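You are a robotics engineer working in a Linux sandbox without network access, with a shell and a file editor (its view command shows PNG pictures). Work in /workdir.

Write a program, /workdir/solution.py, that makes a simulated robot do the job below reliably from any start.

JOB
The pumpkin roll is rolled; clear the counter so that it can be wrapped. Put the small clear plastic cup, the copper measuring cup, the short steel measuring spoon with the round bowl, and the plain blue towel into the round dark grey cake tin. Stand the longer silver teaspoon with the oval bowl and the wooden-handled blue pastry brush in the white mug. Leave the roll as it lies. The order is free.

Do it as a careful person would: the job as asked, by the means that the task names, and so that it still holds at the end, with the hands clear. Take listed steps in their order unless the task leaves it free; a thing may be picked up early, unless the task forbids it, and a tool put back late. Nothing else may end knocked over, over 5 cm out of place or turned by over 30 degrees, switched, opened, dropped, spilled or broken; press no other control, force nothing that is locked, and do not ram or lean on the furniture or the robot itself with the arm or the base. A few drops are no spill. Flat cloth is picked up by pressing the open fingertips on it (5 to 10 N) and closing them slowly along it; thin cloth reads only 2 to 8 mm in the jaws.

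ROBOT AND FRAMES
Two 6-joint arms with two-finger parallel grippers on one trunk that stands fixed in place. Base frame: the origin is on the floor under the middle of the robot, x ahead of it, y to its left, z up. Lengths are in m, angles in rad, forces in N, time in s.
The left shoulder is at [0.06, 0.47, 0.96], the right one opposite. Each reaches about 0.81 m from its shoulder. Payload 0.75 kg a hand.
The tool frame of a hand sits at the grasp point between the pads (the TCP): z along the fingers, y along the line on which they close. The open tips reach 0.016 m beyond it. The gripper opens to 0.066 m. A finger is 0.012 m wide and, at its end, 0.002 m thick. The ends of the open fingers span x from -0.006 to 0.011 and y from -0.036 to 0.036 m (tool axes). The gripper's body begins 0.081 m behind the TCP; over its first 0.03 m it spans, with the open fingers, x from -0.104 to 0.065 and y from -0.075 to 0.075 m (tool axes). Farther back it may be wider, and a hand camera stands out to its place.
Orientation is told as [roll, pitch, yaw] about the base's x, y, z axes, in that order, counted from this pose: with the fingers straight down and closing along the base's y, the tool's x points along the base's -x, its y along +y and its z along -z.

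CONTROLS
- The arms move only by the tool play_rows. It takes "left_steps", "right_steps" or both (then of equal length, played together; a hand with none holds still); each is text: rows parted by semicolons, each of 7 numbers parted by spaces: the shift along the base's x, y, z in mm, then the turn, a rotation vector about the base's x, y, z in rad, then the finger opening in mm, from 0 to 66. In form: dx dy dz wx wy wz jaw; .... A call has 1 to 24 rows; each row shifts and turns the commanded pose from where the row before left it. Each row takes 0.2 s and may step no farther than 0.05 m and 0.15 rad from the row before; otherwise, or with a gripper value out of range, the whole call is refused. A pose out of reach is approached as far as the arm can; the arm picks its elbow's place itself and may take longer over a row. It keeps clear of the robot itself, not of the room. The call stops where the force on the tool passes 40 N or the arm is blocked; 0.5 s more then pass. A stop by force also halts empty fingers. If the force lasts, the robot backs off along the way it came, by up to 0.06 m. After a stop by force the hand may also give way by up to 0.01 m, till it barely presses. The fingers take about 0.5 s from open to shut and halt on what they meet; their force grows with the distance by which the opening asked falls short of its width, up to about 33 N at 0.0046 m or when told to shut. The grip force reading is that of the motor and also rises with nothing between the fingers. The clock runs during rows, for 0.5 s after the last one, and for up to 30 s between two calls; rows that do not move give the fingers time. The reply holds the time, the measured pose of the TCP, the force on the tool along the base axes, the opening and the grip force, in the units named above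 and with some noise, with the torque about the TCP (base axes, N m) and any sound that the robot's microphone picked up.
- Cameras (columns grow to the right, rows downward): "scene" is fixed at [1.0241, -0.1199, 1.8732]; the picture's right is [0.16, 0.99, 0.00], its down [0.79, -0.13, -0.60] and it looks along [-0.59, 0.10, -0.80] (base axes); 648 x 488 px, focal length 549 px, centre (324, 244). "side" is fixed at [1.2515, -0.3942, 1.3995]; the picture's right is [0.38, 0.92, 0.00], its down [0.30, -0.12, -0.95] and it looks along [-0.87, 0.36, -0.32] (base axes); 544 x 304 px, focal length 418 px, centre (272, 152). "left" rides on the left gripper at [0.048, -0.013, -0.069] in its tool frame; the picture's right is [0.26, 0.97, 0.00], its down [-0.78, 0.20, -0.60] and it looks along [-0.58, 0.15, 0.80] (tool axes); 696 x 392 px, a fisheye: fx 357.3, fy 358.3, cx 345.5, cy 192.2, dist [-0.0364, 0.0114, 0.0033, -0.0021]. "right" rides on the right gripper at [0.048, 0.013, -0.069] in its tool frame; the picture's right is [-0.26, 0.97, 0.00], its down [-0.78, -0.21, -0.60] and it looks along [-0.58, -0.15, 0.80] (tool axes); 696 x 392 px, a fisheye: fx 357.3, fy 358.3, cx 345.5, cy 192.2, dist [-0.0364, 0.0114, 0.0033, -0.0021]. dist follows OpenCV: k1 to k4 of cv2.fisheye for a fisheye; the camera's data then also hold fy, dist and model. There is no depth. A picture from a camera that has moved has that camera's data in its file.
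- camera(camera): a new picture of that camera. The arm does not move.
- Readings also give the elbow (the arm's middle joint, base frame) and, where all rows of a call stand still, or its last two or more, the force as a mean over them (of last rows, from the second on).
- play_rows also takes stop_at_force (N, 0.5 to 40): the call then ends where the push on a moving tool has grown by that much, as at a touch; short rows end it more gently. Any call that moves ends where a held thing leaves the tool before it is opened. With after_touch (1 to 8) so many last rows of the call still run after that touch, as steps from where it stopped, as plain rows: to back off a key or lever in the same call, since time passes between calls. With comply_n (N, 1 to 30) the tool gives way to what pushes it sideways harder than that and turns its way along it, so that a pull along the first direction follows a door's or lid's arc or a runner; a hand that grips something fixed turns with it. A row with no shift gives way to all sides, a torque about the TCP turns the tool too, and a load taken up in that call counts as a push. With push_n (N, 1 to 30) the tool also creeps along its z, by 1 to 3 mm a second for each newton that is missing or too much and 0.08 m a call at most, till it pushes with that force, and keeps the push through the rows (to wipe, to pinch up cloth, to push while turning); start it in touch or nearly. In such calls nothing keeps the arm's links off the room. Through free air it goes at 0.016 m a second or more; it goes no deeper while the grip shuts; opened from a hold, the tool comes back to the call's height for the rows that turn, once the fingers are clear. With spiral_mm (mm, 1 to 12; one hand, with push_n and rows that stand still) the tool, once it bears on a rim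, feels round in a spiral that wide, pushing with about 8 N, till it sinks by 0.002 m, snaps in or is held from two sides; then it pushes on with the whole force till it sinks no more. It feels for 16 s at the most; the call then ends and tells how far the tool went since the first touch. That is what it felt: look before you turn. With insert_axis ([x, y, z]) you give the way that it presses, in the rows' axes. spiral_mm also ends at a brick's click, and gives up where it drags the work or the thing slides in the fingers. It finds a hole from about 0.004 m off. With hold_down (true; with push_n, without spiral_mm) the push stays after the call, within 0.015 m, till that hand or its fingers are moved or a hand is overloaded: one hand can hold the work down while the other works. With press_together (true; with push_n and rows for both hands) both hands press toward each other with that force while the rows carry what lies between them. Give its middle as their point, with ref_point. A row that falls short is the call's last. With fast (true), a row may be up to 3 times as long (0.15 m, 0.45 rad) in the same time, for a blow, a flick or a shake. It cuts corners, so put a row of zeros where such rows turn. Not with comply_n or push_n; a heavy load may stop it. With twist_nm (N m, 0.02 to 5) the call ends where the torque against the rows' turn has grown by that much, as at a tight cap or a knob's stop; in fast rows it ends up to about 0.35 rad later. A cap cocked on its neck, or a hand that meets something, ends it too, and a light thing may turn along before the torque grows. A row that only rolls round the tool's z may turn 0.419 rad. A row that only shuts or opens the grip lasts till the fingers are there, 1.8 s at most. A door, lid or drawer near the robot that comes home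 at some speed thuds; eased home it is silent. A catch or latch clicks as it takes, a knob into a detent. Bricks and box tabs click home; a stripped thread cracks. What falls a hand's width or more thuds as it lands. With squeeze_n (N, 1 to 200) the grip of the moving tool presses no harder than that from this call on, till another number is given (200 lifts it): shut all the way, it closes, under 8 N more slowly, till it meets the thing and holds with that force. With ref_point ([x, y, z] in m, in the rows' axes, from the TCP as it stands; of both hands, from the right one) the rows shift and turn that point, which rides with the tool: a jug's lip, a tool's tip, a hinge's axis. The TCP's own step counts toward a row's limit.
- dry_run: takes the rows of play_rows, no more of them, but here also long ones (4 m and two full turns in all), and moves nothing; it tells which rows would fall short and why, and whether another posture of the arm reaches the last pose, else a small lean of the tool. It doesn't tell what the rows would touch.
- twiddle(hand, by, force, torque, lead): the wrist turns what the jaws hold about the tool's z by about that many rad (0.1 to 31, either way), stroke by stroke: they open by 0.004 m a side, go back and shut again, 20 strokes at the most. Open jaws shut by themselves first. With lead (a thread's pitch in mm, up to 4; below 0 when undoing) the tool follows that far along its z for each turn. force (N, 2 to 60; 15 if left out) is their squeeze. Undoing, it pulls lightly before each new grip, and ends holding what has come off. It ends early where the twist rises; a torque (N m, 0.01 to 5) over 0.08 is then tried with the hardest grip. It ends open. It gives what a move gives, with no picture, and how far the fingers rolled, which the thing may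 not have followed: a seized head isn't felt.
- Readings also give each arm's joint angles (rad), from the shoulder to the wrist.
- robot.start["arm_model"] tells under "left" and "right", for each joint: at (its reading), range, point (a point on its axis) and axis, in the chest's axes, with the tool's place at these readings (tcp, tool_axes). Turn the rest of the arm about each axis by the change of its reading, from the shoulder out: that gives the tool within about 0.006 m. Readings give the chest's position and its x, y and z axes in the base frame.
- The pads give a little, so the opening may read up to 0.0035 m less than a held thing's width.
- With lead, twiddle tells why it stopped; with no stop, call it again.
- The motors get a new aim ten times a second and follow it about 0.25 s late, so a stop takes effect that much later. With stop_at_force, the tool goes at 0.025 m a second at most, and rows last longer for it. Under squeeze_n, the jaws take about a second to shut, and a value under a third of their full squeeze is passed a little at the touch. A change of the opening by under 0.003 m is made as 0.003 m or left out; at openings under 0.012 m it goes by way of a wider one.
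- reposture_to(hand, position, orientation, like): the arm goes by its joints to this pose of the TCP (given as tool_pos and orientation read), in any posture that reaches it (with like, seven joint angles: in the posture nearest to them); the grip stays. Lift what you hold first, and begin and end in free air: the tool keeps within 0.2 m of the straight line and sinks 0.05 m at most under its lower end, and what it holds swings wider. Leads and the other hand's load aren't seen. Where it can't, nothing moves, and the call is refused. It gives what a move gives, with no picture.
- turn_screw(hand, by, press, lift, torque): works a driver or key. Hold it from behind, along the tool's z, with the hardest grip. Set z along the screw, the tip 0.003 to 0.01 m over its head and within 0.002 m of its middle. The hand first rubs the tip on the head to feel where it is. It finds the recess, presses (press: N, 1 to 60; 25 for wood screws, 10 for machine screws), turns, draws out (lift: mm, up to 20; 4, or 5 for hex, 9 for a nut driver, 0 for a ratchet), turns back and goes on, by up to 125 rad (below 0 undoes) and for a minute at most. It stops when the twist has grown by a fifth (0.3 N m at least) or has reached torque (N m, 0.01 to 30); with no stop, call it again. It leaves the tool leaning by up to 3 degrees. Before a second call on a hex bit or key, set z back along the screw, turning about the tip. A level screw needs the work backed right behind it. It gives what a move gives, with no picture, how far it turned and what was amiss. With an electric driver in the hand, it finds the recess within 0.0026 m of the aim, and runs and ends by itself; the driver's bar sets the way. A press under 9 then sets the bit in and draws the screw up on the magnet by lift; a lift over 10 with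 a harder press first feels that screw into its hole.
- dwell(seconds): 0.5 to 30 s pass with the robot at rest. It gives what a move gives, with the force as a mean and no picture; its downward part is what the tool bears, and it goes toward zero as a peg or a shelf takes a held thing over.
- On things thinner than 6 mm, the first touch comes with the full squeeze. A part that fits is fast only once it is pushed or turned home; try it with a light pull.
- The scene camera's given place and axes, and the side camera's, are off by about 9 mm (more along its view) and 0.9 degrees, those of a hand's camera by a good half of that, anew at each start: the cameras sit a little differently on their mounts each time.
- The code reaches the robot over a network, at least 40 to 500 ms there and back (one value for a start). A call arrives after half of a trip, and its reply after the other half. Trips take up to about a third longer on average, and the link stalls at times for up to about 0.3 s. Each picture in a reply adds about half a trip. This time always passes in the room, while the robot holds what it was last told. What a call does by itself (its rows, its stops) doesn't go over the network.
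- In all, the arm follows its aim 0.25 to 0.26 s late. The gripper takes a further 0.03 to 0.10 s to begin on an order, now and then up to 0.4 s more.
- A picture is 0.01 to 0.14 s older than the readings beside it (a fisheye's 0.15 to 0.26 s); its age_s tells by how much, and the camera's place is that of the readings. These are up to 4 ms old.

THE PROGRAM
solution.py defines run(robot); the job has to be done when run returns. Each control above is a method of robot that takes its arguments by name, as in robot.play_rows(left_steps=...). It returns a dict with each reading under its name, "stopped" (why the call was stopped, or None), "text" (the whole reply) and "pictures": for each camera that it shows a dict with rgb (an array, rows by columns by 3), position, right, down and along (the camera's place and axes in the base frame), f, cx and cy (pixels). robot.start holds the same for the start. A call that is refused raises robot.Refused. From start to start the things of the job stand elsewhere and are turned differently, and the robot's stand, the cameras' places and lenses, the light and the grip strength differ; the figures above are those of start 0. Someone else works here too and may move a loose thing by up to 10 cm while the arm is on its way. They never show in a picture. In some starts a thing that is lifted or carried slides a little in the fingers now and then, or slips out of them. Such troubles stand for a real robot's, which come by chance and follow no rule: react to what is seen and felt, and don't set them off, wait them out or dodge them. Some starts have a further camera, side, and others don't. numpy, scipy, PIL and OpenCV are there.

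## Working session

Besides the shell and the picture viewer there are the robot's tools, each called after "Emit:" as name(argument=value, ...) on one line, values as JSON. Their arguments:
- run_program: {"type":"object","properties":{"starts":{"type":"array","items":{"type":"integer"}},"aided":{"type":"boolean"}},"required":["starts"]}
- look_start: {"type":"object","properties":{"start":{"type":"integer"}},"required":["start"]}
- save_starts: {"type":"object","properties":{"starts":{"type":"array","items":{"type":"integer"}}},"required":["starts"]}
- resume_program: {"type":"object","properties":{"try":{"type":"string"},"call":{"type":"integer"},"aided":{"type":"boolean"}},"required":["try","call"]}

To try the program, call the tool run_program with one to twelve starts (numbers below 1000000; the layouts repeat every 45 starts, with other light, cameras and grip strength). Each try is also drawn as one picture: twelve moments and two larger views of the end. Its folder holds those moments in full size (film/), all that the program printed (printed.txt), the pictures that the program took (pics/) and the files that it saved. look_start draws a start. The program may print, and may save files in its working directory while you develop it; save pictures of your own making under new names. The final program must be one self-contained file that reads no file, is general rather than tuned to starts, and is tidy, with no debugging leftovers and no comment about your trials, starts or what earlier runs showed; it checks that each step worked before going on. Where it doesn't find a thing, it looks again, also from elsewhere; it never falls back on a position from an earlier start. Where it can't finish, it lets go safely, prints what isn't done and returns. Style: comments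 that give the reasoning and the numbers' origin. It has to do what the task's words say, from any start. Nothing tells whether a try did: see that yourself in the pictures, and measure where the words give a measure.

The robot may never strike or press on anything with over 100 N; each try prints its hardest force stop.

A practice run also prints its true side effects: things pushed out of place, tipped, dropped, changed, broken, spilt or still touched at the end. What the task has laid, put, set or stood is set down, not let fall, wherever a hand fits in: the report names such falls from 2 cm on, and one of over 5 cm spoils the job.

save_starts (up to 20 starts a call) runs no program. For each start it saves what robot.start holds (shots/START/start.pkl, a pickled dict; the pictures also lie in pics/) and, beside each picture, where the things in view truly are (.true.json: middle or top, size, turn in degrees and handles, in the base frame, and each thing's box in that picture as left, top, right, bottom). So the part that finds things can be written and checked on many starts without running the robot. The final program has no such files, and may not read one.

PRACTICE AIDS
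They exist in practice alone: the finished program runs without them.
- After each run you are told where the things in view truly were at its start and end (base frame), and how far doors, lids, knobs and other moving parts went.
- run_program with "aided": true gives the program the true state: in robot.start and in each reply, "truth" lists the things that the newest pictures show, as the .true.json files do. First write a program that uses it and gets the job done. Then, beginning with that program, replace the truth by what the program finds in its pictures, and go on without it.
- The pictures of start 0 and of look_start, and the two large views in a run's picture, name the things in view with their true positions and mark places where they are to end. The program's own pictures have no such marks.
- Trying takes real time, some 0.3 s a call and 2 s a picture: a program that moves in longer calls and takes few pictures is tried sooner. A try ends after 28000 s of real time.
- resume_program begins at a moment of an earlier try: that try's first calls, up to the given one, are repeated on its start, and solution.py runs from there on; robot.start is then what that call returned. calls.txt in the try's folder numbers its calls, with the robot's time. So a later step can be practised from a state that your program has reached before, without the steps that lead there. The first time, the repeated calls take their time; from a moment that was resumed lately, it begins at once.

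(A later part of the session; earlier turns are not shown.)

Emit:
run_program(starts=[30,0,36,32,20,23,24], aided=true)

```text
start 30: the program ran to its end; ended at 1037 s after 407 calls; force stops 0; side effects: none; picture: runs/027_start30/film.png
truly, at the start (base frame, m): small clear cup middle [0.645, 0.167, 0.936], turned 132.0 degrees; cake tin middle [0.555, 0.35, 0.947], turned 90.0 degrees; copper measuring cup middle [0.668, 0.129, 0.925], turned 78.0 degrees; steel measuring spoon middle [0.55, 0.184, 0.917], turned 90.0 degrees; plain tea towel middle [0.569, 0.56, 0.912], its own corners [[0.671, 0.479, 0.91], [0.672, 0.485, 0.912], [0.664, 0.483, 0.914], [0.662, 0.481, 0.916]], 26% lying open; teaspoon middle [0.448, 0.144, 0.917], turned -175.0 degrees; mug middle [0.657, -0.061, 0.957], turned 112.0 degrees; pastry brush middle [0.534, 0.047, 0.916], turned -176.0 degrees; stand mixer speed dial middle [0.675, -0.617, 1.198], turned to 0.0 degrees (shut 0.0, open 120.0); dial middle [0.61, -0.26, 0.958], turned to 0.0 degrees (shut 0.0, open 355.0); kitchen timer middle [0.61, -0.26, 0.927], turned 100.0 degrees
truly, at the end (base frame, m): small clear cup middle [0.624, 0.335, 0.937], turned -179.0 degrees; cake tin middle [0.555, 0.35, 0.947], turned 90.0 degrees; copper measuring cup middle [0.717, 0.048, 0.925], turned 75.0 degrees; steel measuring spoon middle [0.555, 0.397, 0.921], turned -165.0 degrees; plain tea towel middle [0.563, 0.345, 0.939], its own corners [[0.646, 0.344, 0.968], [0.65, 0.357, 0.938], [0.646, 0.363, 0.93], [0.649, 0.368, 0.925]], 12% lying open; teaspoon middle [0.642, -0.09, 0.982], turned 29.0 degrees; mug middle [0.657, -0.061, 0.957], turned 112.0 degrees; pastry brush middle [0.642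, -0.093, 1.013], turned 31.0 degrees; dial middle [0.61, -0.26, 0.958], turned to 0.0 degrees (shut 0.0, open 355.0); kitchen timer middle [0.61, -0.26, 0.927], turned 100.0 degrees; stand mixer speed dial middle [0.675, -0.617, 1.198], turned to 0.0 degrees (shut 0.0, open 120.0)
truly, parts that move: stand mixer speed dial turns from 0 (shut) to 120 (open) degrees: 0 at the start, 0 to 0 on the way, 0 at the end; dial turns from 0 (shut) to 355 (open) degrees: 0 at the start, 0 to 0 on the way, 0 at the end; kitchen scale tare button slides from 0 (shut) to 2 (open) mm: -0 at the start, -0 to -0 on the way, -0 at the end; stand mixer head turns from 0 (shut) to 50 (open) degrees: -0 at the start, -0 to -0 on the way, -0 at the end; tap lever turns from 0 (shut) to 55 (open) degrees: 0 at the start, 0 to 0 on the way, 0 at the end
no longer in its place: copper cup
no way to take the copper cup to the cake tin
no way to take the copper cup to the cake tin
no way to take the copper cup to the cake tin
the left arm stopped: stopped in row 16 (left hand): the held thing left the tool; the commanded pose is now the measured one
Not put away: copper cup

start 0: the program ran to its end; ended at 626 s after 318 calls; force stops 0; side effects: none; picture: runs/027_start0/film.png
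truly, at the start (base frame, m): small clear cup middle [0.595, 0.117, 0.936], turned 132.0 degrees; cake tin middle [0.505, 0.3, 0.947], turned 90.0 degrees; copper measuring cup middle [0.618, 0.079, 0.925], turned 78.0 degrees; steel measuring spoon middle [0.5, 0.134, 0.917], turned 90.0 degrees; plain tea towel middle [0.519, 0.51, 0.912], its own corners [[0.621, 0.429, 0.91], [0.622, 0.435, 0.912], [0.614, 0.433, 0.914], [0.612, 0.431, 0.916]], 26% lying open; teaspoon middle [0.4, 0.08, 0.917], turned -180.0 degrees; mug middle [0.61, -0.032, 0.957], turned -171.0 degrees; pastry brush middle [0.43, 0.01, 0.916], turned 180.0 degrees; dial middle [0.56, -0.31, 0.958], turned to 0.0 degrees (shut 0.0, open 355.0); kitchen timer middle [0.56, -0.31, 0.927], turned 100.0 degrees; stand mixer speed dial middle [0.625, -0.667, 1.198], turned to 0.0 degrees (shut 0.0, open 120.0); kitchen scale middle [0.64, -0.46, 0.919], turned 90.0 degrees; left sink cover middle [0.62, 0.307, 0.903], turned 90.0 degrees
truly, at the end (base frame, m): small clear cup middle [0.525, 0.246, 0.939], turned 45.0 degrees; cake tin middle [0.505, 0.3, 0.947], turned 90.0 degrees; copper measuring cup middle [0.54, 0.343, 0.929], turned 137.0 degrees; steel measuring spoon middle [0.466, 0.291, 0.917], turned 69.0 degrees; plain tea towel middle [0.505, 0.296, 0.937], its own corners [[0.576, 0.237, 0.914], [0.579, 0.243, 0.914], [0.575, 0.243, 0.919], [0.574, 0.24, 0.923]], 11% lying open; teaspoon middle [0.613, -0.039, 0.978], turned 78.0 degrees; mug middle [0.61, -0.032, 0.957], turned -171.0 degrees; pastry brush middle [0.605, -0.038, 1.011], turned 17.0 degrees; dial middle [0.56, -0.31, 0.958], turned to 0.0 degrees (shut 0.0, open 355.0); kitchen timer middle [0.56, -0.31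, 0.927], turned 100.0 degrees; pumpkin roll middle [0.53, 0.681, 0.945]; stand mixer speed dial middle [0.625, -0.667, 1.198], turned to 0.0 degrees (shut 0.0, open 120.0); left sink cover middle [0.62, 0.307, 0.903], turned 90.0 degrees; kitchen scale middle [0.64, -0.46, 0.919], turned 90.0 degrees; right sink cover middle [0.62, 0.603, 0.903], turned 90.0 degrees
truly, parts that move: dial turns from 0 (shut) to 355 (open) degrees: 0 at the start, 0 to 0 on the way, 0 at the end; stand mixer speed dial turns from 0 (shut) to 120 (open) degrees: 0 at the start, 0 to 0 on the way, 0 at the end; kitchen scale tare button slides from 0 (shut) to 2 (open) mm: -0 at the start, -0 to -0 on the way, -0 at the end; tap lever turns from 0 (shut) to 55 (open) degrees: 0 at the start, 0 to 0 on the way, 0 at the end
the left arm stopped: stopped in row 6 (left hand): the held thing left the tool; the commanded pose is now the measured one
no longer in its place: measuring spoon
The counter is cleared.

start 36: the program ran to its end; ended at 677 s after 335 calls; force stops 0; side effects: none; picture: runs/027_start36/film.png
truly, at the start (base frame, m): small clear cup middle [0.645, 0.117, 0.936], turned 132.0 degrees; cake tin middle [0.555, 0.3, 0.947], turned 90.0 degrees; copper measuring cup middle [0.668, 0.079, 0.925], turned 78.0 degrees; steel measuring spoon middle [0.55, 0.134, 0.917], turned 90.0 degrees; plain tea towel middle [0.569, 0.51, 0.912], its own corners [[0.671, 0.429, 0.91], [0.672, 0.435, 0.912], [0.664, 0.433, 0.914], [0.662, 0.431, 0.916]], 26% lying open; teaspoon middle [0.442, 0.12, 0.917], turned 142.0 degrees; mug middle [0.666, -0.085, 0.957], turned -97.0 degrees; pastry brush middle [0.48, 0.01, 0.916], turned 180.0 degrees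; dial middle [0.61, -0.31, 0.958], turned to 0.0 degrees (shut 0.0, open 355.0); kitchen timer middle [0.61, -0.31, 0.927], turned 100.0 degrees; stand mixer speed dial middle [0.675, -0.667, 1.198], turned to 0.0 degrees (shut 0.0, open 120.0)
truly, at the end (base frame, m): small clear cup middle [0.623, 0.279, 0.938], turned 177.0 degrees; cake tin middle [0.555, 0.3, 0.947], turned 90.0 degrees; copper measuring cup middle [0.547, 0.25, 0.929], turned 10.0 degrees; steel measuring spoon middle [0.557, 0.336, 0.917], turned -140.0 degrees; plain tea towel middle [0.563, 0.288, 0.943], its own corners [[0.642, 0.261, 0.936], [0.645, 0.269, 0.951], [0.647, 0.275, 0.967], [0.648, 0.278, 0.968]], 9% lying open; teaspoon middle [0.693, -0.053, 0.984], turned -159.0 degrees; mug middle [0.666, -0.085, 0.957], turned -97.0 degrees; pastry brush middle [0.634, -0.071, 1.016], turned 13.0 degrees; dial middle [0.61, -0.31, 0.958], turned to 0.0 degrees (shut 0.0, open 355.0); kitchen timer middle [0.61, -0.31, 0.927], turned 100.0 degrees; pumpkin roll middle [0.58, 0.681, 0.945]
truly, parts that move: dial turns from 0 (shut) to 355 (open) degrees: 0 at the start, 0 to 0 on the way, 0 at the end; stand mixer speed dial turns from 0 (shut) to 120 (open) degrees: 0 at the start, 0 to 0 on the way, 0 at the end; kitchen scale tare button slides from 0 (shut) to 2 (open) mm: -0 at the start, -0 to -0 on the way, -0 at the end; tap lever turns from 0 (shut) to 55 (open) degrees: 0 at the start, 0 to 0 on the way, 0 at the end
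something is in the way of the pastry brush
The counter is cleared.

start 32: the program ran to its end; ended at 588 s after 287 calls; force stops 0; side effects: none; picture: runs/027_start32/film.png
truly, at the start (base frame, m): small clear cup middle [0.595, 0.167, 0.936], turned 132.0 degrees; cake tin middle [0.505, 0.35, 0.947], turned 90.0 degrees; copper measuring cup middle [0.618, 0.129, 0.925], turned 78.0 degrees; steel measuring spoon middle [0.5, 0.184, 0.917], turned 90.0 degrees; plain tea towel middle [0.519, 0.56, 0.912], its own corners [[0.621, 0.479, 0.91], [0.622, 0.485, 0.912], [0.614, 0.483, 0.914], [0.612, 0.481, 0.916]], 26% lying open; teaspoon middle [0.4, 0.13, 0.917], turned -180.0 degrees; mug middle [0.554, -0.038, 0.957], turned -87.0 degrees; pastry brush middle [0.43, 0.06, 0.916], turned 180.0 degrees; stand mixer speed dial middle [0.625, -0.617, 1.198], turned to 0.0 degrees (shut 0.0, open 120.0); dial middle [0.56, -0.26, 0.958], turned to 0.0 degrees (shut 0.0, open 355.0); kitchen timer middle [0.56, -0.26, 0.927], turned 100.0 degrees; kitchen scale middle [0.64, -0.41, 0.919], turned 90.0 degrees
truly, at the end (base frame, m): small clear cup middle [0.574, 0.328, 0.933], turned -164.0 degrees; cake tin middle [0.505, 0.35, 0.947], turned 90.0 degrees; copper measuring cup middle [0.49, 0.397, 0.929], turned -132.0 degrees; steel measuring spoon middle [0.504, 0.315, 0.921], turned -87.0 degrees; plain tea towel middle [0.506, 0.35, 0.938], its own corners [[0.462, 0.289, 0.915], [0.468, 0.292, 0.916], [0.469, 0.291, 0.916], [0.475, 0.283, 0.916]], 11% lying open; teaspoon middle [0.574, -0.034, 0.982], turned 142.0 degrees; mug middle [0.554, -0.038, 0.957], turned -88.0 degrees; pastry brush middle [0.577,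 -0.035, 1.012], turned 148.0 degrees; dial middle [0.56, -0.26, 0.958], turned to 0.0 degrees (shut 0.0, open 355.0); kitchen timer middle [0.56, -0.26, 0.927], turned 100.0 degrees; stand mixer speed dial middle [0.625, -0.617, 1.198], turned to 0.0 degrees (shut 0.0, open 120.0); left sink cover middle [0.62, 0.357, 0.903], turned 90.0 degrees; kitchen scale middle [0.64, -0.41, 0.919], turned 90.0 degrees; pumpkin roll middle [0.53, 0.731, 0.945]
truly, parts that move: stand mixer speed dial turns from 0 (shut) to 120 (open) degrees: 0 at the start, 0 to 0 on the way, 0 at the end; dial turns from 0 (shut) to 355 (open) degrees: 0 at the start, 0 to 0 on the way, 0 at the end; kitchen scale tare button slides from 0 (shut) to 2 (open) mm: -0 at the start, -0 to -0 on the way, -0 at the end; stand mixer head turns from 0 (shut) to 50 (open) degrees: -0 at the start, -0 to -0 on the way, -0 at the end; stand mixer beater turns from 0 (shut) to 180 (open) degrees: 0 at the start, 0 to 0 on the way, 0 at the end; tap lever turns from 0 (shut) to 55 (open) degrees: 0 at the start, 0 to 0 on the way, 0 at the end
The counter is cleared.

start 20: the program ran to its end; ended at 675 s after 306 calls; force stops 0; side effects: none; picture: runs/027_start20/film.png
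truly, at the start (base frame, m): small clear cup middle [0.545, 0.068, 0.936], turned 132.0 degrees; cake tin middle [0.455, 0.25, 0.947], turned 90.0 degrees; copper measuring cup middle [0.568, 0.029, 0.925], turned 78.0 degrees; steel measuring spoon middle [0.45, 0.084, 0.917], turned 90.0 degrees; plain tea towel middle [0.469, 0.46, 0.912], its own corners [[0.571, 0.379, 0.91], [0.572, 0.385, 0.912], [0.564, 0.384, 0.914], [0.562, 0.381, 0.916]], 26% lying open; teaspoon middle [0.35, 0.03, 0.917], turned -180.0 degrees; mug middle [0.506, -0.221, 0.957], turned -173.0 degrees; pastry brush middle [0.38, -0.04, 0.916], turned -180.0 degrees; dial middle [0.51, -0.36, 0.958], turned to 0.0 degrees (shut 0.0, open 355.0); kitchen timer middle [0.51, -0.36, 0.927], turned 100.0 degrees; left sink cover middle [0.569, 0.257, 0.903], turned 90.0 degrees
truly, at the end (base frame, m): small clear cup middle [0.471, 0.199, 0.94], turned 38.0 degrees; cake tin middle [0.455, 0.25, 0.947], turned 90.0 degrees; copper measuring cup middle [0.477, 0.289, 0.929], turned -173.0 degrees; steel measuring spoon middle [0.423, 0.242, 0.917], turned 17.0 degrees; plain tea towel middle [0.454, 0.251, 0.94], its own corners [[0.542, 0.213, 0.914], [0.543, 0.217, 0.916], [0.538, 0.212, 0.919], [0.534, 0.202, 0.924]], 12% lying open; teaspoon middle [0.547, -0.223, 0.981], turned 163.0 degrees; mug middle [0.506, -0.221, 0.957], turned -173.0 degrees; pastry brush middle [0.552, -0.232, 1.012], turned 162.0 degrees; dial middle [0.51, -0.36, 0.958], turned to 0.0 degrees (shut 0.0, open 355.0); kitchen timer middle [0.51, -0.36, 0.927], turned 100.0 degrees; pumpkin roll middle [0.48, 0.632, 0.945]; kitchen scale middle [0.59, -0.51, 0.919], turned 90.0 degrees; right sink cover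 middle [0.569, 0.553, 0.903], turned 90.0 degrees; left sink cover middle [0.569, 0.257, 0.903], turned 90.0 degrees; stand mixer speed dial middle [0.575, -0.717, 1.198], turned to 0.0 degrees (shut 0.0, open 120.0)
truly, parts that move: dial turns from 0 (shut) to 355 (open) degrees: 0 at the start, 0 to 0 on the way, 0 at the end; stand mixer speed dial turns from 0 (shut) to 120 (open) degrees: 0 at the start, 0 to 0 on the way, 0 at the end; kitchen scale tare button slides from 0 (shut) to 2 (open) mm: -0 at the start, -0 to -0 on the way, -0 at the end; tap lever turns from 0 (shut) to 55 (open) degrees: 0 at the start, 0 to 0 on the way, 0 at the end
The counter is cleared.

start 23: the program ran to its end; ended at 908 s after 372 calls; force stops 0; side effects: none; picture: runs/027_start23/film.png
truly, at the start (base frame, m): small clear cup middle [0.545, 0.167, 0.936], turned 132.0 degrees; cake tin middle [0.455, 0.35, 0.947], turned 90.0 degrees; copper measuring cup middle [0.568, 0.129, 0.925], turned 78.0 degrees; steel measuring spoon middle [0.45, 0.184, 0.917], turned 90.0 degrees; plain tea towel middle [0.469, 0.56, 0.912], its own corners [[0.571, 0.479, 0.91], [0.572, 0.485, 0.912], [0.564, 0.483, 0.914], [0.562, 0.481, 0.916]], 26% lying open; teaspoon middle [0.346, 0.169, 0.917], turned 129.0 degrees; mug middle [0.567, -0.022, 0.957], turned 89.0 degrees; pastry brush middle [0.38, 0.06, 0.916], turned 180.0 degrees; stand mixer speed dial middle [0.575, -0.617, 1.198], turned to 0.0 degrees (shut 0.0, open 120.0); dial middle [0.51, -0.26, 0.958], turned to 0.0 degrees (shut 0.0, open 355.0); kitchen timer middle [0.51, -0.26, 0.927], turned 100.0 degrees; kitchen scale middle [0.59, -0.41, 0.919], turned 90.0 degrees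; left sink cover middle [0.57, 0.357, 0.903], turned 90.0 degrees; stand mixer head middle [0.649, -0.69, 1.196], turned to -0.0 degrees (shut 0.0, open 50.0); stand mixer middle [0.66, -0.69, 1.022], turned 90.0 degrees
truly, at the end (base frame, m): small clear cup middle [0.526, 0.344, 0.936], turned -162.0 degrees; cake tin middle [0.455, 0.35, 0.947], turned 90.0 degrees; copper measuring cup middle [0.432, 0.302, 0.929], turned -8.0 degrees; steel measuring spoon middle [0.464, 0.381, 0.919], turned 33.0 degrees; plain tea towel middle [0.445, 0.355, 0.937], its own corners [[0.446, 0.362, 0.925], [0.411, 0.359, 0.919], [0.388, 0.37, 0.918], [0.385, 0.357, 0.915]], 14% lying open; teaspoon middle [0.549, -0.036, 0.977], turned 22.0 degrees; mug middle [0.567, -0.022, 0.957], turned 88.0 degrees; pastry brush middle [0.544, -0.018, 1.007], turned -42.0 degrees; dial middle [0.51, -0.26, 0.958], turned to 0.0 degrees (shut 0.0, open 355.0); stand mixer speed dial middle [0.575, -0.617, 1.198], turned to 0.0 degrees (shut 0.0, open 120.0); kitchen timer middle [0.51, -0.26, 0.927], turned 100.0 degrees; left sink cover middle [0.57, 0.357, 0.903], turned 90.0 degrees; kitchen scale middle [0.59, -0.41, 0.919], turned 90.0 degrees; pumpkin roll middle [0.48, 0.731, 0.945]; right sink cover middle [0.57, 0.653, 0.903], turned 90.0 degrees
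truly, parts that move: stand mixer speed dial turns from 0 (shut) to 120 (open) degrees: 0 at the start, 0 to 0 on the way, 0 at the end; dial turns from 0 (shut) to 355 (open) degrees: 0 at the start, 0 to 0 on the way, 0 at the end; stand mixer head turns from 0 (shut) to 50 (open) degrees: -0 at the start, -0 to -0 on the way, -0 at the end; kitchen scale tare button slides from 0 (shut) to 2 (open) mm: -0 at the start, -0 to -0 on the way, -0 at the end; tap lever turns from 0 (shut) to 55 (open) degrees: 0 at the start, 0 to 0 on the way, 0 at the end
something is in the way of the pastry brush
something is in the way of the pastry brush
something is in the way of the pastry brush
something is in the way of the pastry brush
something is in the way of the pastry brush
The counter is cleared.

start 24: the program ran to its end; ended at 632 s after 315 calls; force stops 0; side effects: copper cup was dropped, not set down; copper measuring cup was let fall 12 cm into its place; picture: runs/027_start24/film.png
truly, at the start (base frame, m): small clear cup middle [0.595, 0.167, 0.936], turned 132.0 degrees; cake tin middle [0.505, 0.35, 0.947], turned 90.0 degrees; copper measuring cup middle [0.618, 0.129, 0.925], turned 78.0 degrees; steel measuring spoon middle [0.5, 0.184, 0.917], turned 90.0 degrees; plain tea towel middle [0.519, 0.56, 0.912], its own corners [[0.621, 0.479, 0.91], [0.622, 0.485, 0.912], [0.614, 0.483, 0.914], [0.612, 0.481, 0.916]], 26% lying open; teaspoon middle [0.42, 0.161, 0.917], turned -61.0 degrees; mug middle [0.551, -0.093, 0.957], turned 157.0 degrees; pastry brush middle [0.43, 0.06, 0.916], turned 180.0 degrees; stand mixer speed dial middle [0.625, -0.617, 1.198], turned to 0.0 degrees (shut 0.0, open 120.0); dial middle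 [0.56, -0.26, 0.958], turned to 0.0 degrees (shut 0.0, open 355.0); kitchen timer middle [0.56, -0.26, 0.927], turned 100.0 degrees; kitchen scale middle [0.64, -0.41, 0.919], turned 90.0 degrees
truly, at the end (base frame, m): small clear cup middle [0.574, 0.331, 0.933], turned -164.0 degrees; cake tin middle [0.505, 0.35, 0.947], turned 90.0 degrees; copper measuring cup middle [0.501, 0.394, 0.929], turned -141.0 degrees; steel measuring spoon middle [0.473, 0.319, 0.921], turned 118.0 degrees; plain tea towel middle [0.5, 0.353, 0.934], its own corners [[0.512, 0.282, 0.915], [0.547, 0.27, 0.914], [0.548, 0.278, 0.918], [0.548, 0.282, 0.922]], 14% lying open; teaspoon middle [0.552, -0.109, 0.978], turned 86.0 degrees; mug middle [0.551, -0.093, 0.957], turned 156.0 degrees; pastry brush middle [0.544, -0.108, 1.011], turned 25.0 degrees; dial middle [0.56, -0.26, 0.958], turned to 0.0 degrees (shut 0.0, open 355.0); kitchen timer middle [0.56, -0.26, 0.927], turned 100.0 degrees; stand mixer speed dial middle [0.625, -0.617, 1.198], turned to 0.0 degrees (shut 0.0, open 120.0); left sink cover middle [0.62, 0.357, 0.903], turned 90.0 degrees; kitchen scale middle [0.64, -0.41, 0.919], turned 90.0 degrees; pumpkin roll middle [0.53, 0.731, 0.945]
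truly, parts that move: stand mixer speed dial turns from 0 (shut) to 120 (open) degrees: 0 at the start, 0 to 0 on the way, 0 at the end; dial turns from 0 (shut) to 355 (open) degrees: 0 at the start, 0 to 0 on the way, 0 at the end; kitchen scale tare button slides from 0 (shut) to 2 (open) mm: -0 at the start, -0 to -0 on the way, -0 at the end; stand mixer head turns from 0 (shut) to 50 (open) degrees: -0 at the start, -0 to -0 on the way, -0 at the end
the left arm stopped: stopped in row 24 (left hand): the held thing left the tool; the commanded pose is now the measured one
something is in the way of the pastry brush
the left arm stopped: stopped in row 16 (left hand): the held thing left the tool; the commanded pose is now the measured one
The counter is cleared.
```

```bash
cd /workdir && ls && ls runs | tail -12 && wc -l src/*.py && cat lg.sh build.sh
```

```text
__pycache__
build.sh
common.py
dev.py
doreg.py
ed.py
exp
final_v1.py
fitk.py
geo.py
lg.sh
lint.py
mkexp.sh
mont.py
out.txt
pics
reg.py
rp.py
runs
shots
solution.py
src
src_v1
src_v2
src_v3
src_v4
start0
t_bench.py
t_bl.py
t_c2.py
t_c3.py
t_c4.py
t_cal.py
t_close.py
t_clut.py
t_col.py
t_cups.py
t_dbg.py
t_drag.py
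t_end.py
t_fall.py
t_find.py
t_hand.py
t_hand2.py
t_hand3.py
t_hd.py
t_hd2.py
t_map.py
t_mc.py
t_plan.py
t_ref.py
t_ref2.py
t_ref3.py
t_rel.py
t_route.py
t_rp1.py
t_shape.py
t_slab.py
t_st.py
t_st2.py
t_st3.py
t_st4.py
t_stat.py
t_surv.py
t_tea.py
t_tin.py
t_tin2.py
t_tin3.py
t_tin4.py
t_tw.py
t_v.py
t_x.py
tab.py
vw.py
026_start12
026_start18
026_start27
026_start29
026_start30
027_start0
027_start20
027_start23
027_start24
027_start30
027_start32
027_start36
    84 src/a_head.py
    80 src/b_kin.py
   267 src/c_cam.py
    38 src/d_hand.py
   139 src/e_arm.py
   174 src/f_things.py
   313 src/g_see.py
   133 src/h_route.py
   309 src/i_plan.py
   257 src/j_watch.py
   313 src/k_job.py
  2107 total
#!/bin/sh
# lg.sh RUN [pattern to drop]
grep -v "${2:-search 15\|locate \| check }" /workdir/runs/$1*/out.txt | sed "s/{'yaw': /y/; s/, 'tilt': / t/; s/}//; s/  */ /g; s/stopped in row/row/; s/; the commanded pose is now the measured one//" | cut -c1-${3:-200}
#!/bin/sh
cd /workdir; if [ "$1" = final ]; then cat src/[a-z]_*.py > solution.py; else cat src/[a-z]_*.py exp/dbg.py > solution.py; fi
python -m py_compile solution.py && (python -m pyflakes solution.py 2>/dev/null; wc -l solution.py)
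```

```bash
cd /workdir && cat src/a_head.py src/e_arm.py src/k_job.py
```

```text
"""Clear the counter: two cups, the measuring spoon and the towel go into the cake tin,
the teaspoon and the pastry brush are stood in the mug.

Lengths are in m, angles in rad; a pose is a pair (position, rotation matrix).
"""
import copy
from contextlib import suppress
from functools import cached_property, partial

import cv2
import numpy as np
from scipy.ndimage import distance_transform_edt, map_coordinates
from scipy.spatial.transform import Rotation

TOP = 0.91                      # height of a standard counter; the calibration takes up the rest
UP = np.array([0.0, 0.0, 1.0])
DOWN = np.diag([-1.0, 1.0, -1.0])   # tool axes at roll = pitch = yaw = 0
RANDOM = np.random.default_rng(0)


class Trouble(Exception):
    """A step did not work; the caller looks again and retries."""


class NoWay(Trouble):
    """Nothing has moved, for no fitting move was found."""


# ---------------------------------------------------------------- geometry

def rot(vector):
    return Rotation.from_rotvec(vector).as_matrix()


def rotvec(matrix):
    return Rotation.from_matrix(matrix).as_rotvec()


def about(axis, angle):
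    """Rotations about x, y or z (axis 0, 1, 2) for an array of angles."""
    angle = np.asarray(angle, float)
    i, j = (axis + 1) % 3, (axis + 2) % 3
    m = np.zeros(angle.shape + (3, 3))
    m[..., axis, axis] = 1
    m[..., i, i] = m[..., j, j] = np.cos(angle)
    m[..., j, i] = np.sin(angle)
    m[..., i, j] = -m[..., j, i]
    return m


def apply(matrix, vector):
    return np.einsum('...ij,...j->...i', matrix, vector)


def inverse(matrix):
    return np.swapaxes(matrix, -1, -2)


def unit(vector):
    return vector / np.linalg.norm(vector, axis=-1, keepdims=True)


def apart(a, b):
    """Seen from above."""
    return np.linalg.norm((a - b)[..., :2], axis=-1)


def heading(angle):
    angle = np.asarray(angle, float)
    return np.stack([np.cos(angle), np.sin(angle), np.zeros(angle.shape)], -1)


def wrap(angle):
    return (angle + np.pi) % (2 * np.pi) - np.pi


def tool_axes(azimuth, tilt, roll=0.0):
    """Fingers leaning from straight down by `tilt` toward `azimuth`, rolled about themselves."""
    return about(2, azimuth) @ about(1, -np.asarray(tilt)) @ about(2, roll) @ DOWN


def combinations(*lists):
    return [a.ravel() for a in np.meshgrid(*lists, indexing='ij')]


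# ---------------------------------------------------------------- moving an arm

class Arm(Kinematics):
    """Moves the tool to true poses, making up for the lag of the soft joints."""

    # Measured between command and reading: each joint trails by its friction band.
    BAND = np.array([.003, .016, .007, .003, .004, .004])

    def __init__(self, robot, side):
        super().__init__(side)
        self.robot = robot
        self.palm = np.vstack(palm_parts(side))
        self.jaw = OPEN                 # the opening that is asked for
        self.held = None                # the thing in the fingers, in tool axes
        self.parked = False
        self.aim = None                 # the commanded pose, while it is known
        self.sense = np.zeros(6, int)   # the way each joint last turned
        self.trim = np.zeros((3, 6))    # by sense: what the lag model has lately missed
        self.read(robot.start)
        self.goal = self.q              # where the last move was meant to end
        self.lens = View(robot.start['pictures'][side], self)

    def read(self, reply):
        self.reply = reply
        self.q = self.joints(reply)
        self.opening = reply[self.side + '_opening']

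    def lag(self, q, sense):
        """By how much the command has to lead; the arm's weight sags shoulder and elbow."""
        elbow, wrist, tcp, _ = forward(q)
        levers = np.array([elbow, wrist, tcp])[:, :2] @ heading(q[0])[:2]
        sag = 0, levers @ (.026, .03, .014), .006, 0, 0, 0
        return self.BAND * sense + self.trim[sense, range(6)] - sag

    def sync(self):
        """Rows are steps from the commanded pose, which a stop leaves unknown: set it anew."""
        self.sense[:] = 0
        tcp, axes = self.nominal(self.q + self.lag(self.q, self.sense))
        try:
            self.read(self.robot.reposture_to(
                hand=self.side, position=tcp.tolist(), like=list(self.reply[self.side + '_joint angles']),
                orientation=Rotation.from_matrix(axes @ DOWN).as_euler('xyz').tolist()))
        except self.robot.Refused:      # the measured pose is the next best guess
            tcp, axes = self.nominal(self.q)
        self.aim, self.goal = (tcp, axes), self.q

    def play(self, rows, **options):
        """Play rows of (shift, turn, opening)."""
        text = ['%.3f %.3f %.3f %.5f %.5f %.5f %.1f' % (*shift * 1000, *turn, jaw * 1000)
                for shift, turn, jaw in rows]
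        for part in np.array_split(text, -(-len(text) // 24)):
            self.read(self.robot.play_rows(**{self.side + '_steps': ';'.join(part)}, **options))
            if self.reply['stopped']:
                self.aim = None
                raise Trouble('the %s arm stopped: %s' % (self.side, self.reply['stopped']))

    def follow(self, path, step=0.035, learn=True):
        """Go through joint waypoints at about `step` a row, easing in and out. Without `learn`
        the move may end in touch."""
        if self.aim is None:
            self.sync()
        path = densify(np.vstack([self.q, path]))
        tcp, axes = self.nominal(path)
        turns = np.c_[np.linalg.norm(rotvec(axes[1:] @ inverse(axes[:-1])), axis=1), np.diff(path, axis=0)]
        # 0.13 rad of the tool or of a joint count as 35 mm.
        effort = np.maximum(np.linalg.norm(np.diff(tcp, axis=0), axis=1), 0.27 * np.abs(turns).max(1))
        effort = np.r_[0, np.cumsum(effort + 1e-9)]
        speeds = np.r_[0.5, np.ones(int(effort[-1] / step)), 0.6, 0.2]
        rows, turned, run = [], path[0].copy(), np.zeros(6)
        for mark in np.cumsum(speeds) / speeds.sum() * effort[-1]:
            q = np.array([np.interp(mark, effort, joint) for joint in path.T])
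            moving = np.abs(q - turned) > 0.0016        # one count of the encoders
            sense = np.where(moving, np.sign(q - turned), self.sense).astype(int)
            run = np.where(sense == self.sense, run, 0) + moving * np.abs(q - turned)
            turned[moving], self.sense = q[moving], sense
            aim = self.nominal(q + self.lag(q, sense))
            shift, turn = aim[0] - self.aim[0], rotvec(aim[1] @ self.aim[1].T)
            parts = int(max(np.linalg.norm(shift) / 0.049, np.linalg.norm(turn) / 0.148)) + 1
            rows += [(shift / parts, turn / parts, self.jaw)] * parts
            self.aim = aim
        self.goal, self.parked = path[-1], False
        self.play(rows)
        if learn:
            # Joints that were well under way show their true lag.
            missed = np.clip(self.goal - self.q, -0.01, 0.01) * (run > 0.012)
            self.trim[self.sense, range(6)] += 0.6 * missed
            self.trim = np.clip(self.trim, -0.015, 0.015)

    def slide(self, tcp, axes=None, step=0.012, learn=True):
        """Go in a straight line; gives how far the tool ended from this place."""
        here, turned = self.pose(self.q)
        turn = np.zeros(3) if axes is None else rotvec(axes @ turned.T)
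        count = int(max(np.linalg.norm(tcp - here) / 0.01, np.linalg.norm(turn) / 0.05)) + 1
        shares = np.arange(1, count + 1)[:, None] / count
        path = self.solve(here + shares * (tcp - here), rot(shares * turn) @ turned)
        self.follow(np.clip(path, LOW - 0.05, HIGH + 0.05), step, learn)
        return self.pose(self.q)[0] - tcp

    def set_jaw(self, opening, **options):
        self.jaw = opening
        self.play([(np.zeros(3), np.zeros(3), opening)], **options)

    def holds(self):
        """Empty fingers shut to 0; the towel reads 2 mm or more."""
        return bool(self.held) and self.opening > 0.001 and 'left the tool' not in str(self.reply['stopped'])

    def picture(self, screens=()):
        self.read(self.robot.dwell(seconds=0.8))        # the exposure takes a moment to adapt
        return View(self.robot.camera(camera=self.side)['pictures'][self.side], self, screens)

    def tip(self):
        """Points on the fingers and on what they hold, in tool axes."""
        return np.vstack([finger_points(self.opening)] + ([self.held.cloud[:60]] if self.held else []))

    def hulls(self):
        """Convex clusters of points that enclose the arm as it stands."""
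        elbow, wrist, tcp, axes = self.chain(self.q)
        cube = box(*[(-.045, .045)] * 3, 0.09)
        hand = palm_parts(self.side) + np.split(finger_points(self.opening, (.016, -.043, -.072)), 2)
        return ([np.vstack([a + cube, b + cube]) for a, b in
                 ((SHOULDER[self.side], elbow), (elbow, wrist), (wrist, tcp - 0.14 * axes[:, 2]))]
                + [tcp + part @ axes.T for part in hand])

    def field(self, *postures):
        """Around the arm as it stands, and in these postures too."""
        elbow, wrist, tcp, axes = self.chain(np.array([self.q, *postures]))
        joints = [SHOULDER[self.side] + 0 * tcp, elbow, wrist, tcp - 0.14 * axes[..., 2]]
        links = np.linspace(joints[:-1], joints[1:], 16).reshape(-1, 1, 3) + box(*[(-.03, .03)] * 3, 0.03)
        hand = carried(np.vstack([self.palm, self.tip()]), tcp, axes)
        return Field(np.vstack([*links, *hand]), 0.01, 0.015)


def densify(path, step=0.04):
    """Joint waypoints no more than `step` apart."""
    pieces = [np.linspace(a, b, int(np.abs(b - a).max() / step) + 2)[1:]
              for a, b in zip(path, path[1:])]
    return np.vstack([path[:1], *pieces])



# ---------------------------------------------------------------- the job

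class Job(Kitchen):
    """The steps of the job. Each checks its own outcome and raises Trouble if it did not work."""

    def confirm(self, views):
        """Before a hand comes down: someone may have moved a thing while it was on its way."""
        if not self.check(views):
            raise Trouble('no longer in its place: ' + ', '.join(kind.name for kind in self.lost))

    def reach(self, arm, way):
        """From the hover to the end of the way; gives how far from there the tool stops. Halts take
        out the joints' lag, and show a snag before the soft arm presses on it with over 20 N."""
        for halt in np.arange(0.015, np.linalg.norm(way.back) - 0.02, 0.03)[::-1]:
            if arm.slide(way.tcp + halt * unit(way.back), way.axes, 0.015) @ unit(way.back) > 0.012:
                return arm.pose(arm.q)[0] - way.tcp
        return arm.slide(way.tcp, way.axes, 0.006, learn=False)

    def take(self, arm, grip, thing):
        kind = thing.kind
        self.park(but=arm)
        arm.set_jaw(grip.opening, squeeze_n=200)
        self.move(arm, grip.q[-1])
        self.confirm([self.picture(arm), self.scene()])
        way = copy.copy(grip)
        way.tcp = grip.tcp + self.things[kind].world((grip.point - thing.position) @ thing.axes) - grip.point
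        try:
            miss = self.reach(arm, way)
            if np.linalg.norm(miss) > 0.008:
                raise Trouble('the fingers did not get to the %s' % kind.name)
            arm.set_jaw(0, squeeze_n=kind.squeeze)
            # The pads give by up to 3.5 mm, and a tapered thing is taken a little lower or higher.
            if not max(grip.width - 0.014, 0.003) < arm.opening < grip.width + 0.008:
                raise Trouble('the fingers missed the %s' % kind.name)
        except Trouble:
            arm.set_jaw(grip.opening)
            arm.slide(way.tcp + way.back, way.axes)
            raise
        # The fingers centre the thing between them, but it keeps its place along the pads.
        miss -= way.axes[:, 1] * (miss @ way.axes[:, 1])
        arm.held = self.things.pop(kind).seen_from(way.tcp + miss, way.axes)
        arm.slide(way.tcp + way.back, way.axes)
        if not arm.holds():
            raise Trouble('the %s has slipped out' % kind.name)

    def open_hand(self, arm, opening=OPEN):
        """What was in the fingers has yet to be looked for, below where they are."""
        if arm.held and arm.held.kind is not TOWEL:
            thing = arm.held.carried(*arm.pose(arm.q))
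            self.things[thing.kind] = Thing.lying(thing.kind, thing.middle, np.arctan2(*thing.axes[1::-1, 0]))
            self.lost.add(thing.kind)
        arm.held = None
        arm.set_jaw(opening, squeeze_n=200)

    def set_down(self, arm, way):
        """From the hover: lower the load and let go of it."""
        short, kind = self.reach(arm, way)[2], arm.held.kind
        if not arm.holds():
            raise Trouble('the %s has slipped out' % kind.name)
        # It has come down on something. The next try avoids that spot, and is less particular.
        if short > 0.012 + 0.008 * len(self.snags):
            cloud = arm.held.carried(*arm.pose(arm.q)).cloud
            self.snags.append(Field(cloud[np.argsort(cloud[:, 2])[:4]], 0.002, 0.002))
            arm.slide(way.tcp + way.back, way.axes)
            raise Trouble('something is in the way of the %s' % kind.name)
        self.snags = []
        self.open_hand(arm, way.opening)

    def lay_down(self, arm, grip, thing, targets):
        """Lay the held thing, which lay as `thing`, on the first of the targets that can be reached."""
        room = self.room()
        for target in targets:
            ways = appraise(arm, onto_counter(grip.alone(), thing, target), room, arm.held.cloud).best(1)
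            if len(ways):
                way = ways[0]
                self.move(arm, way.q[-1])
                self.confirm([self.scene()])
                self.set_down(arm, way)
                self.things[thing.kind] = target
                self.lost.discard(thing.kind)
                arm.slide(way.tcp + way.back, way.axes)
                return
        raise NoWay('no place to lay the %s down' % thing.kind.name)

    def plan_drop(self, arm, grip, like):
        home = self.home(arm.held.kind)
        drop = drops(arm, arm.held, grip, home, self.room(arm), like=like)
        if drop is None:
            raise NoWay('no way into the %s with this grip' % home.kind.name)
        return drop

    def settle(self, kind, seen):
        """Take a thing as stowed if it was seen in its home."""
        if seen is None:
            raise Trouble('the %s is not seen in the %s' % (kind.name, HOME[kind].name))
        self.things[kind] = seen
        self.lost.discard(kind)
        self.stowed.add(kind)

    def put_in_tin(self, arm, grip, drop):
        kind = arm.held.kind
        drop = self.plan_drop(arm, grip, drop)
        self.move(arm, drop.q[-1])
        self.confirm([self.scene()])
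        self.set_down(arm, drop)
        arm.slide(drop.tcp + drop.back, drop.axes, 0.015)
        arm.set_jaw(OPEN)
        self.settle(kind, self.search_tin(kind, self.look(self.things[kind].cloud[:20], 1)))

    def put_in_mug(self, arm, grip, drop):
        """The other hand's camera stands by, and pictures from before show what is new in its view:
        first how the utensil sits in the fingers, then whether it stands in the mug."""
        held = arm.held
        watcher = next(other for other in self.arms if other is not arm)

        def watch(loads=False):
            return ([] if watcher.parked else [self.picture(watcher, loads)]) + [self.scene(loads)]

        def news():
            return [changes(a, b, self.things[MUG]) for a, b in zip(before, watch())]

        drop = self.plan_drop(arm, grip, drop)
        self.move(arm, arm.solve(drop.tcp + drop.back - WITHDRAW * drop.axes[:, 2], drop.axes))
        spots = np.vstack([held.carried(*arm.pose(drop.q[i])).cloud[:12] for i in (1, -1)])
        room = self.room(watcher, postures=drop.q[::2])
        for distance in 0.22, 0.32:
            with suppress(NoWay):
                self.move(watcher, best_view(watcher, spots[spots[:, 2] > MUG_RIM], [], room, distance))
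                break
        before = watch(loads=True)
        self.confirm(before)
        try:
            for _ in range(4):
                drop = self.plan_drop(arm, grip, drop)
                self.move(arm, drop.q[-1])
                seen = fit_held(held, *arm.pose(arm.q), news()).seen_from(*arm.pose(arm.q))
                if np.linalg.norm(seen.cloud - held.cloud, axis=1).max() < 0.006:   # twice the fit's error
                    break
                arm.held = held = seen
            self.set_down(arm, drop)
        except Trouble as trouble:
            if arm.holds():
                raise
            print(trouble)      # from here it may well have slipped into the mug
            self.open_hand(arm, drop.opening)
        tcp, axes = arm.pose(arm.q)
        arm.slide(tcp - WITHDRAW * axes[:, 2], axes, 0.008)
        arm.set_jaw(OPEN)
        self.settle(held.kind, fit_standing(held.carried(drop.tcp, drop.axes), self.things[MUG], news()))

    def deliver(self, arm, action):
        """Do something with the load; after trouble, go back, look what has changed and retry."""
        raised = arm.q - (0, 0.1, 0, 0, 0, 0)
        for tries_left in 2, 1, 0:
            try:
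                self.park()
                return action()
            except Trouble as trouble:
                if not (tries_left and arm.holds()):
                    raise
                print(trouble)
            self.park()
            self.move(arm, raised, urgent=True)
            self.catch_up()

    def stow(self, kind):
        """Take a thing to its home, or to a place from which the way there is easier."""
        self.locate(kind)
        self.catch_up()
        home = self.home(kind)
        thing, room = self.things[kind], self.room(without=kind)
        if home.kind is TIN and self.in_tin(kind):
            return self.settle(kind, thing)
        cost, arm, grip, drop = direct_plan(self.arms, thing, home, room)
        action = partial(self.put_in_tin if home.kind is TIN else self.put_in_mug, arm, grip, drop)
        for taker in within_reach(self.arms, home):
            if cost > AWKWARD:
                self.park()
                detour, *relay = relay_plan(self.arms, taker, thing, home, room, self.worktop(thing))
                if detour + 2 < cost:       # one grip more is a risk of its own
                    cost, (arm, grip, target) = detour + 2, relay
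                    action = partial(self.lay_down, arm, grip, thing, [target])
        if arm is None:
            raise NoWay('no way to take the %s to the %s' % (kind.name, home.kind.name))
        self.take(arm, grip, thing)
        try:
            self.deliver(arm, action)
        except Trouble:
            if arm.holds():
                places = free_places(thing, self.worktop(thing), self.room())
                places = places[np.argsort(places.cost + 10 * apart(places.spot, thing.middle)
                                           + np.abs(wrap(places.yaw - thing.yaw)))[:200]]
                targets = [Thing.lying(kind, *pose, thing.rest) for pose in zip(places.spot, places.yaw)]
                self.deliver(arm, partial(self.lay_down, arm, grip, thing, [thing] + targets))
            raise

    def easiest(self, arms, options, what):
        """The arm that does one of these the most easily, and its way."""
        ways = [(arm, appraise(arm, options, self.room()).best(1)) for arm in arms]
        ways = [(arm, way[0]) for arm, way in ways if len(way)]
        if not ways:
            raise NoWay('no way to ' + what)
        return min(ways, key=lambda pair: pair[1].cost)

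    def stow_towel(self):
        self.locate_towel()
        self.catch_up()
        on_tin = self.towel[0, 2] > TOP     # the fingers then feel their way down from the rim
        arm, pinch = self.easiest(self.arms, pinches(self.towel), 'take the towel')
        self.park(but=arm)
        arm.set_jaw(OPEN, squeeze_n=200)
        self.move(arm, pinch.q[-1])
        views = [self.picture(arm), self.scene()]
        self.confirm(views)
        if not (on_tin or towel_lies(self.towel, views, self.others())):
            raise Trouble('no longer in its place: towel')
        arm.slide(pinch.tcp, pinch.axes)
        # As the task tells: press with 5 to 10 N, and close slowly along the cloth.
        still = np.zeros(3), np.zeros(3)
        arm.play([(*still, OPEN)] * (24 if on_tin else 8), push_n=7)
        arm.play([(*still, jaw) for jaw in np.r_[OPEN, np.linspace(OPEN, 0, 17), 0, 0, 0, 0]], push_n=7)
        arm.jaw, arm.aim = 0, None
        arm.held = Thing(TOWEL, np.zeros(3), LEVEL)
        arm.slide(pinch.tcp + pinch.back, pinch.axes, 0.015)
        if not arm.holds():
            raise Trouble('the fingers did not get hold of the towel')
        arm.follow([arm.q - (0, 0.12, 0, 0, 0, 0)], 0.02)
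        self.deliver(arm, partial(self.put_towel, arm))

    def put_towel(self, arm):
        tin = self.home(TOWEL)
        _, drop = self.easiest([arm], towel_drops(tin), 'lower the towel into the tin')
        self.move(arm, drop.q[-1])
        self.confirm([self.scene()])
        self.set_down(arm, drop)
        arm.slide(drop.tcp + drop.back, drop.axes, 0.02)
        arm.set_jaw(OPEN)
        views = self.look(tin.middle + circle(0.04, TIN_INSIDE), 1, 0.24)
        self.towel = find_towel(views, self.others(*set(self.things) - {BRUSH}), TIN_RIM)
        # Seen at the rim's height, no more than 5 square centimetres may lie beyond the rim.
        if self.towel is None or (apart(self.towel, tin.middle) > TIN_INSIDE + 0.015).sum() > 125:
            raise Trouble('the towel is not all in the tin')
        self.stowed.add(TOWEL)

    def audit(self):
        """Look over the counter once more for whatever counts as stowed."""
        self.park()
        scene = self.scene()
        self.check([scene])
        self.catch_up()
        for kind in self.stowed - {TOWEL}:
            for suspect in self.candidates(kind, [scene], self.others() + self.sway())[:1]:
                if suspect.score > 0.22:
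                    found = self.candidates(kind, self.look(suspect.cloud[:20]), self.others(), suspect.middle)
                    if found and sure(found[0]):
                        print('the %s lies on the counter' % kind.name)
                        self.stowed.discard(kind)
                        self.note(found[0])

    def free_hands(self):
        """After trouble. A load is first lowered for as long as there is room below it."""
        for arm in self.arms:
            if arm.holds():
                if arm.held.kind is TOWEL:      # it folds up as it comes down
                    arm.held = None
                tcp, axes = arm.pose(arm.q)
                q = arm.solve(tcp - np.arange(0, 0.4, 0.004)[:, None] * UP, axes)
                free = (self.room(arm).whole_gap(arm, q) > 0.004) & (slack(q) > -0.05)
                with suppress(Trouble):
                    arm.follow(q[:max(free.argmin(), 1)], 0.012, learn=False)
            if arm.held or arm.jaw < OPEN:
                self.open_hand(arm)

    def attempt(self, step, *kinds):
        """Try a step, and leave the hands free whatever comes of it; tells whether trying it
        again at once makes sense."""
        try:
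            step(*kinds)
        except Exception as trouble:        # a refused call or a failed fit must not end the job
            print(trouble)
            with suppress(Trouble, self.robot.Refused):
                self.free_hands()
            return not isinstance(trouble, NoWay)
        return True

    def persist(self, kind, step):
        for _ in range(5):
            if kind in self.stowed or not self.attempt(step):
                break

    def work(self):
        """The cups go first, which makes room for the rest, and the tall brush after the teaspoon.
        What cannot be done at its turn may become possible when the others are gone. The towel
        comes last, since it hides what is in the tin."""
        self.survey()
        for _ in range(3):
            for kind in HOME:
                self.persist(kind, partial(self.stow, kind))
            self.attempt(self.audit)
            if self.stowed >= set(HOME):
                break
        for _ in range(2):
            self.persist(TOWEL, self.stow_towel)


def run(robot):
    job = Job(robot)
    job.attempt(job.work)
    job.attempt(job.park)
    left = [kind.name for kind in (*HOME, TOWEL) if kind not in job.stowed]
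    print('Not put away: ' + ', '.join(left) if left else 'The counter is cleared.')
```

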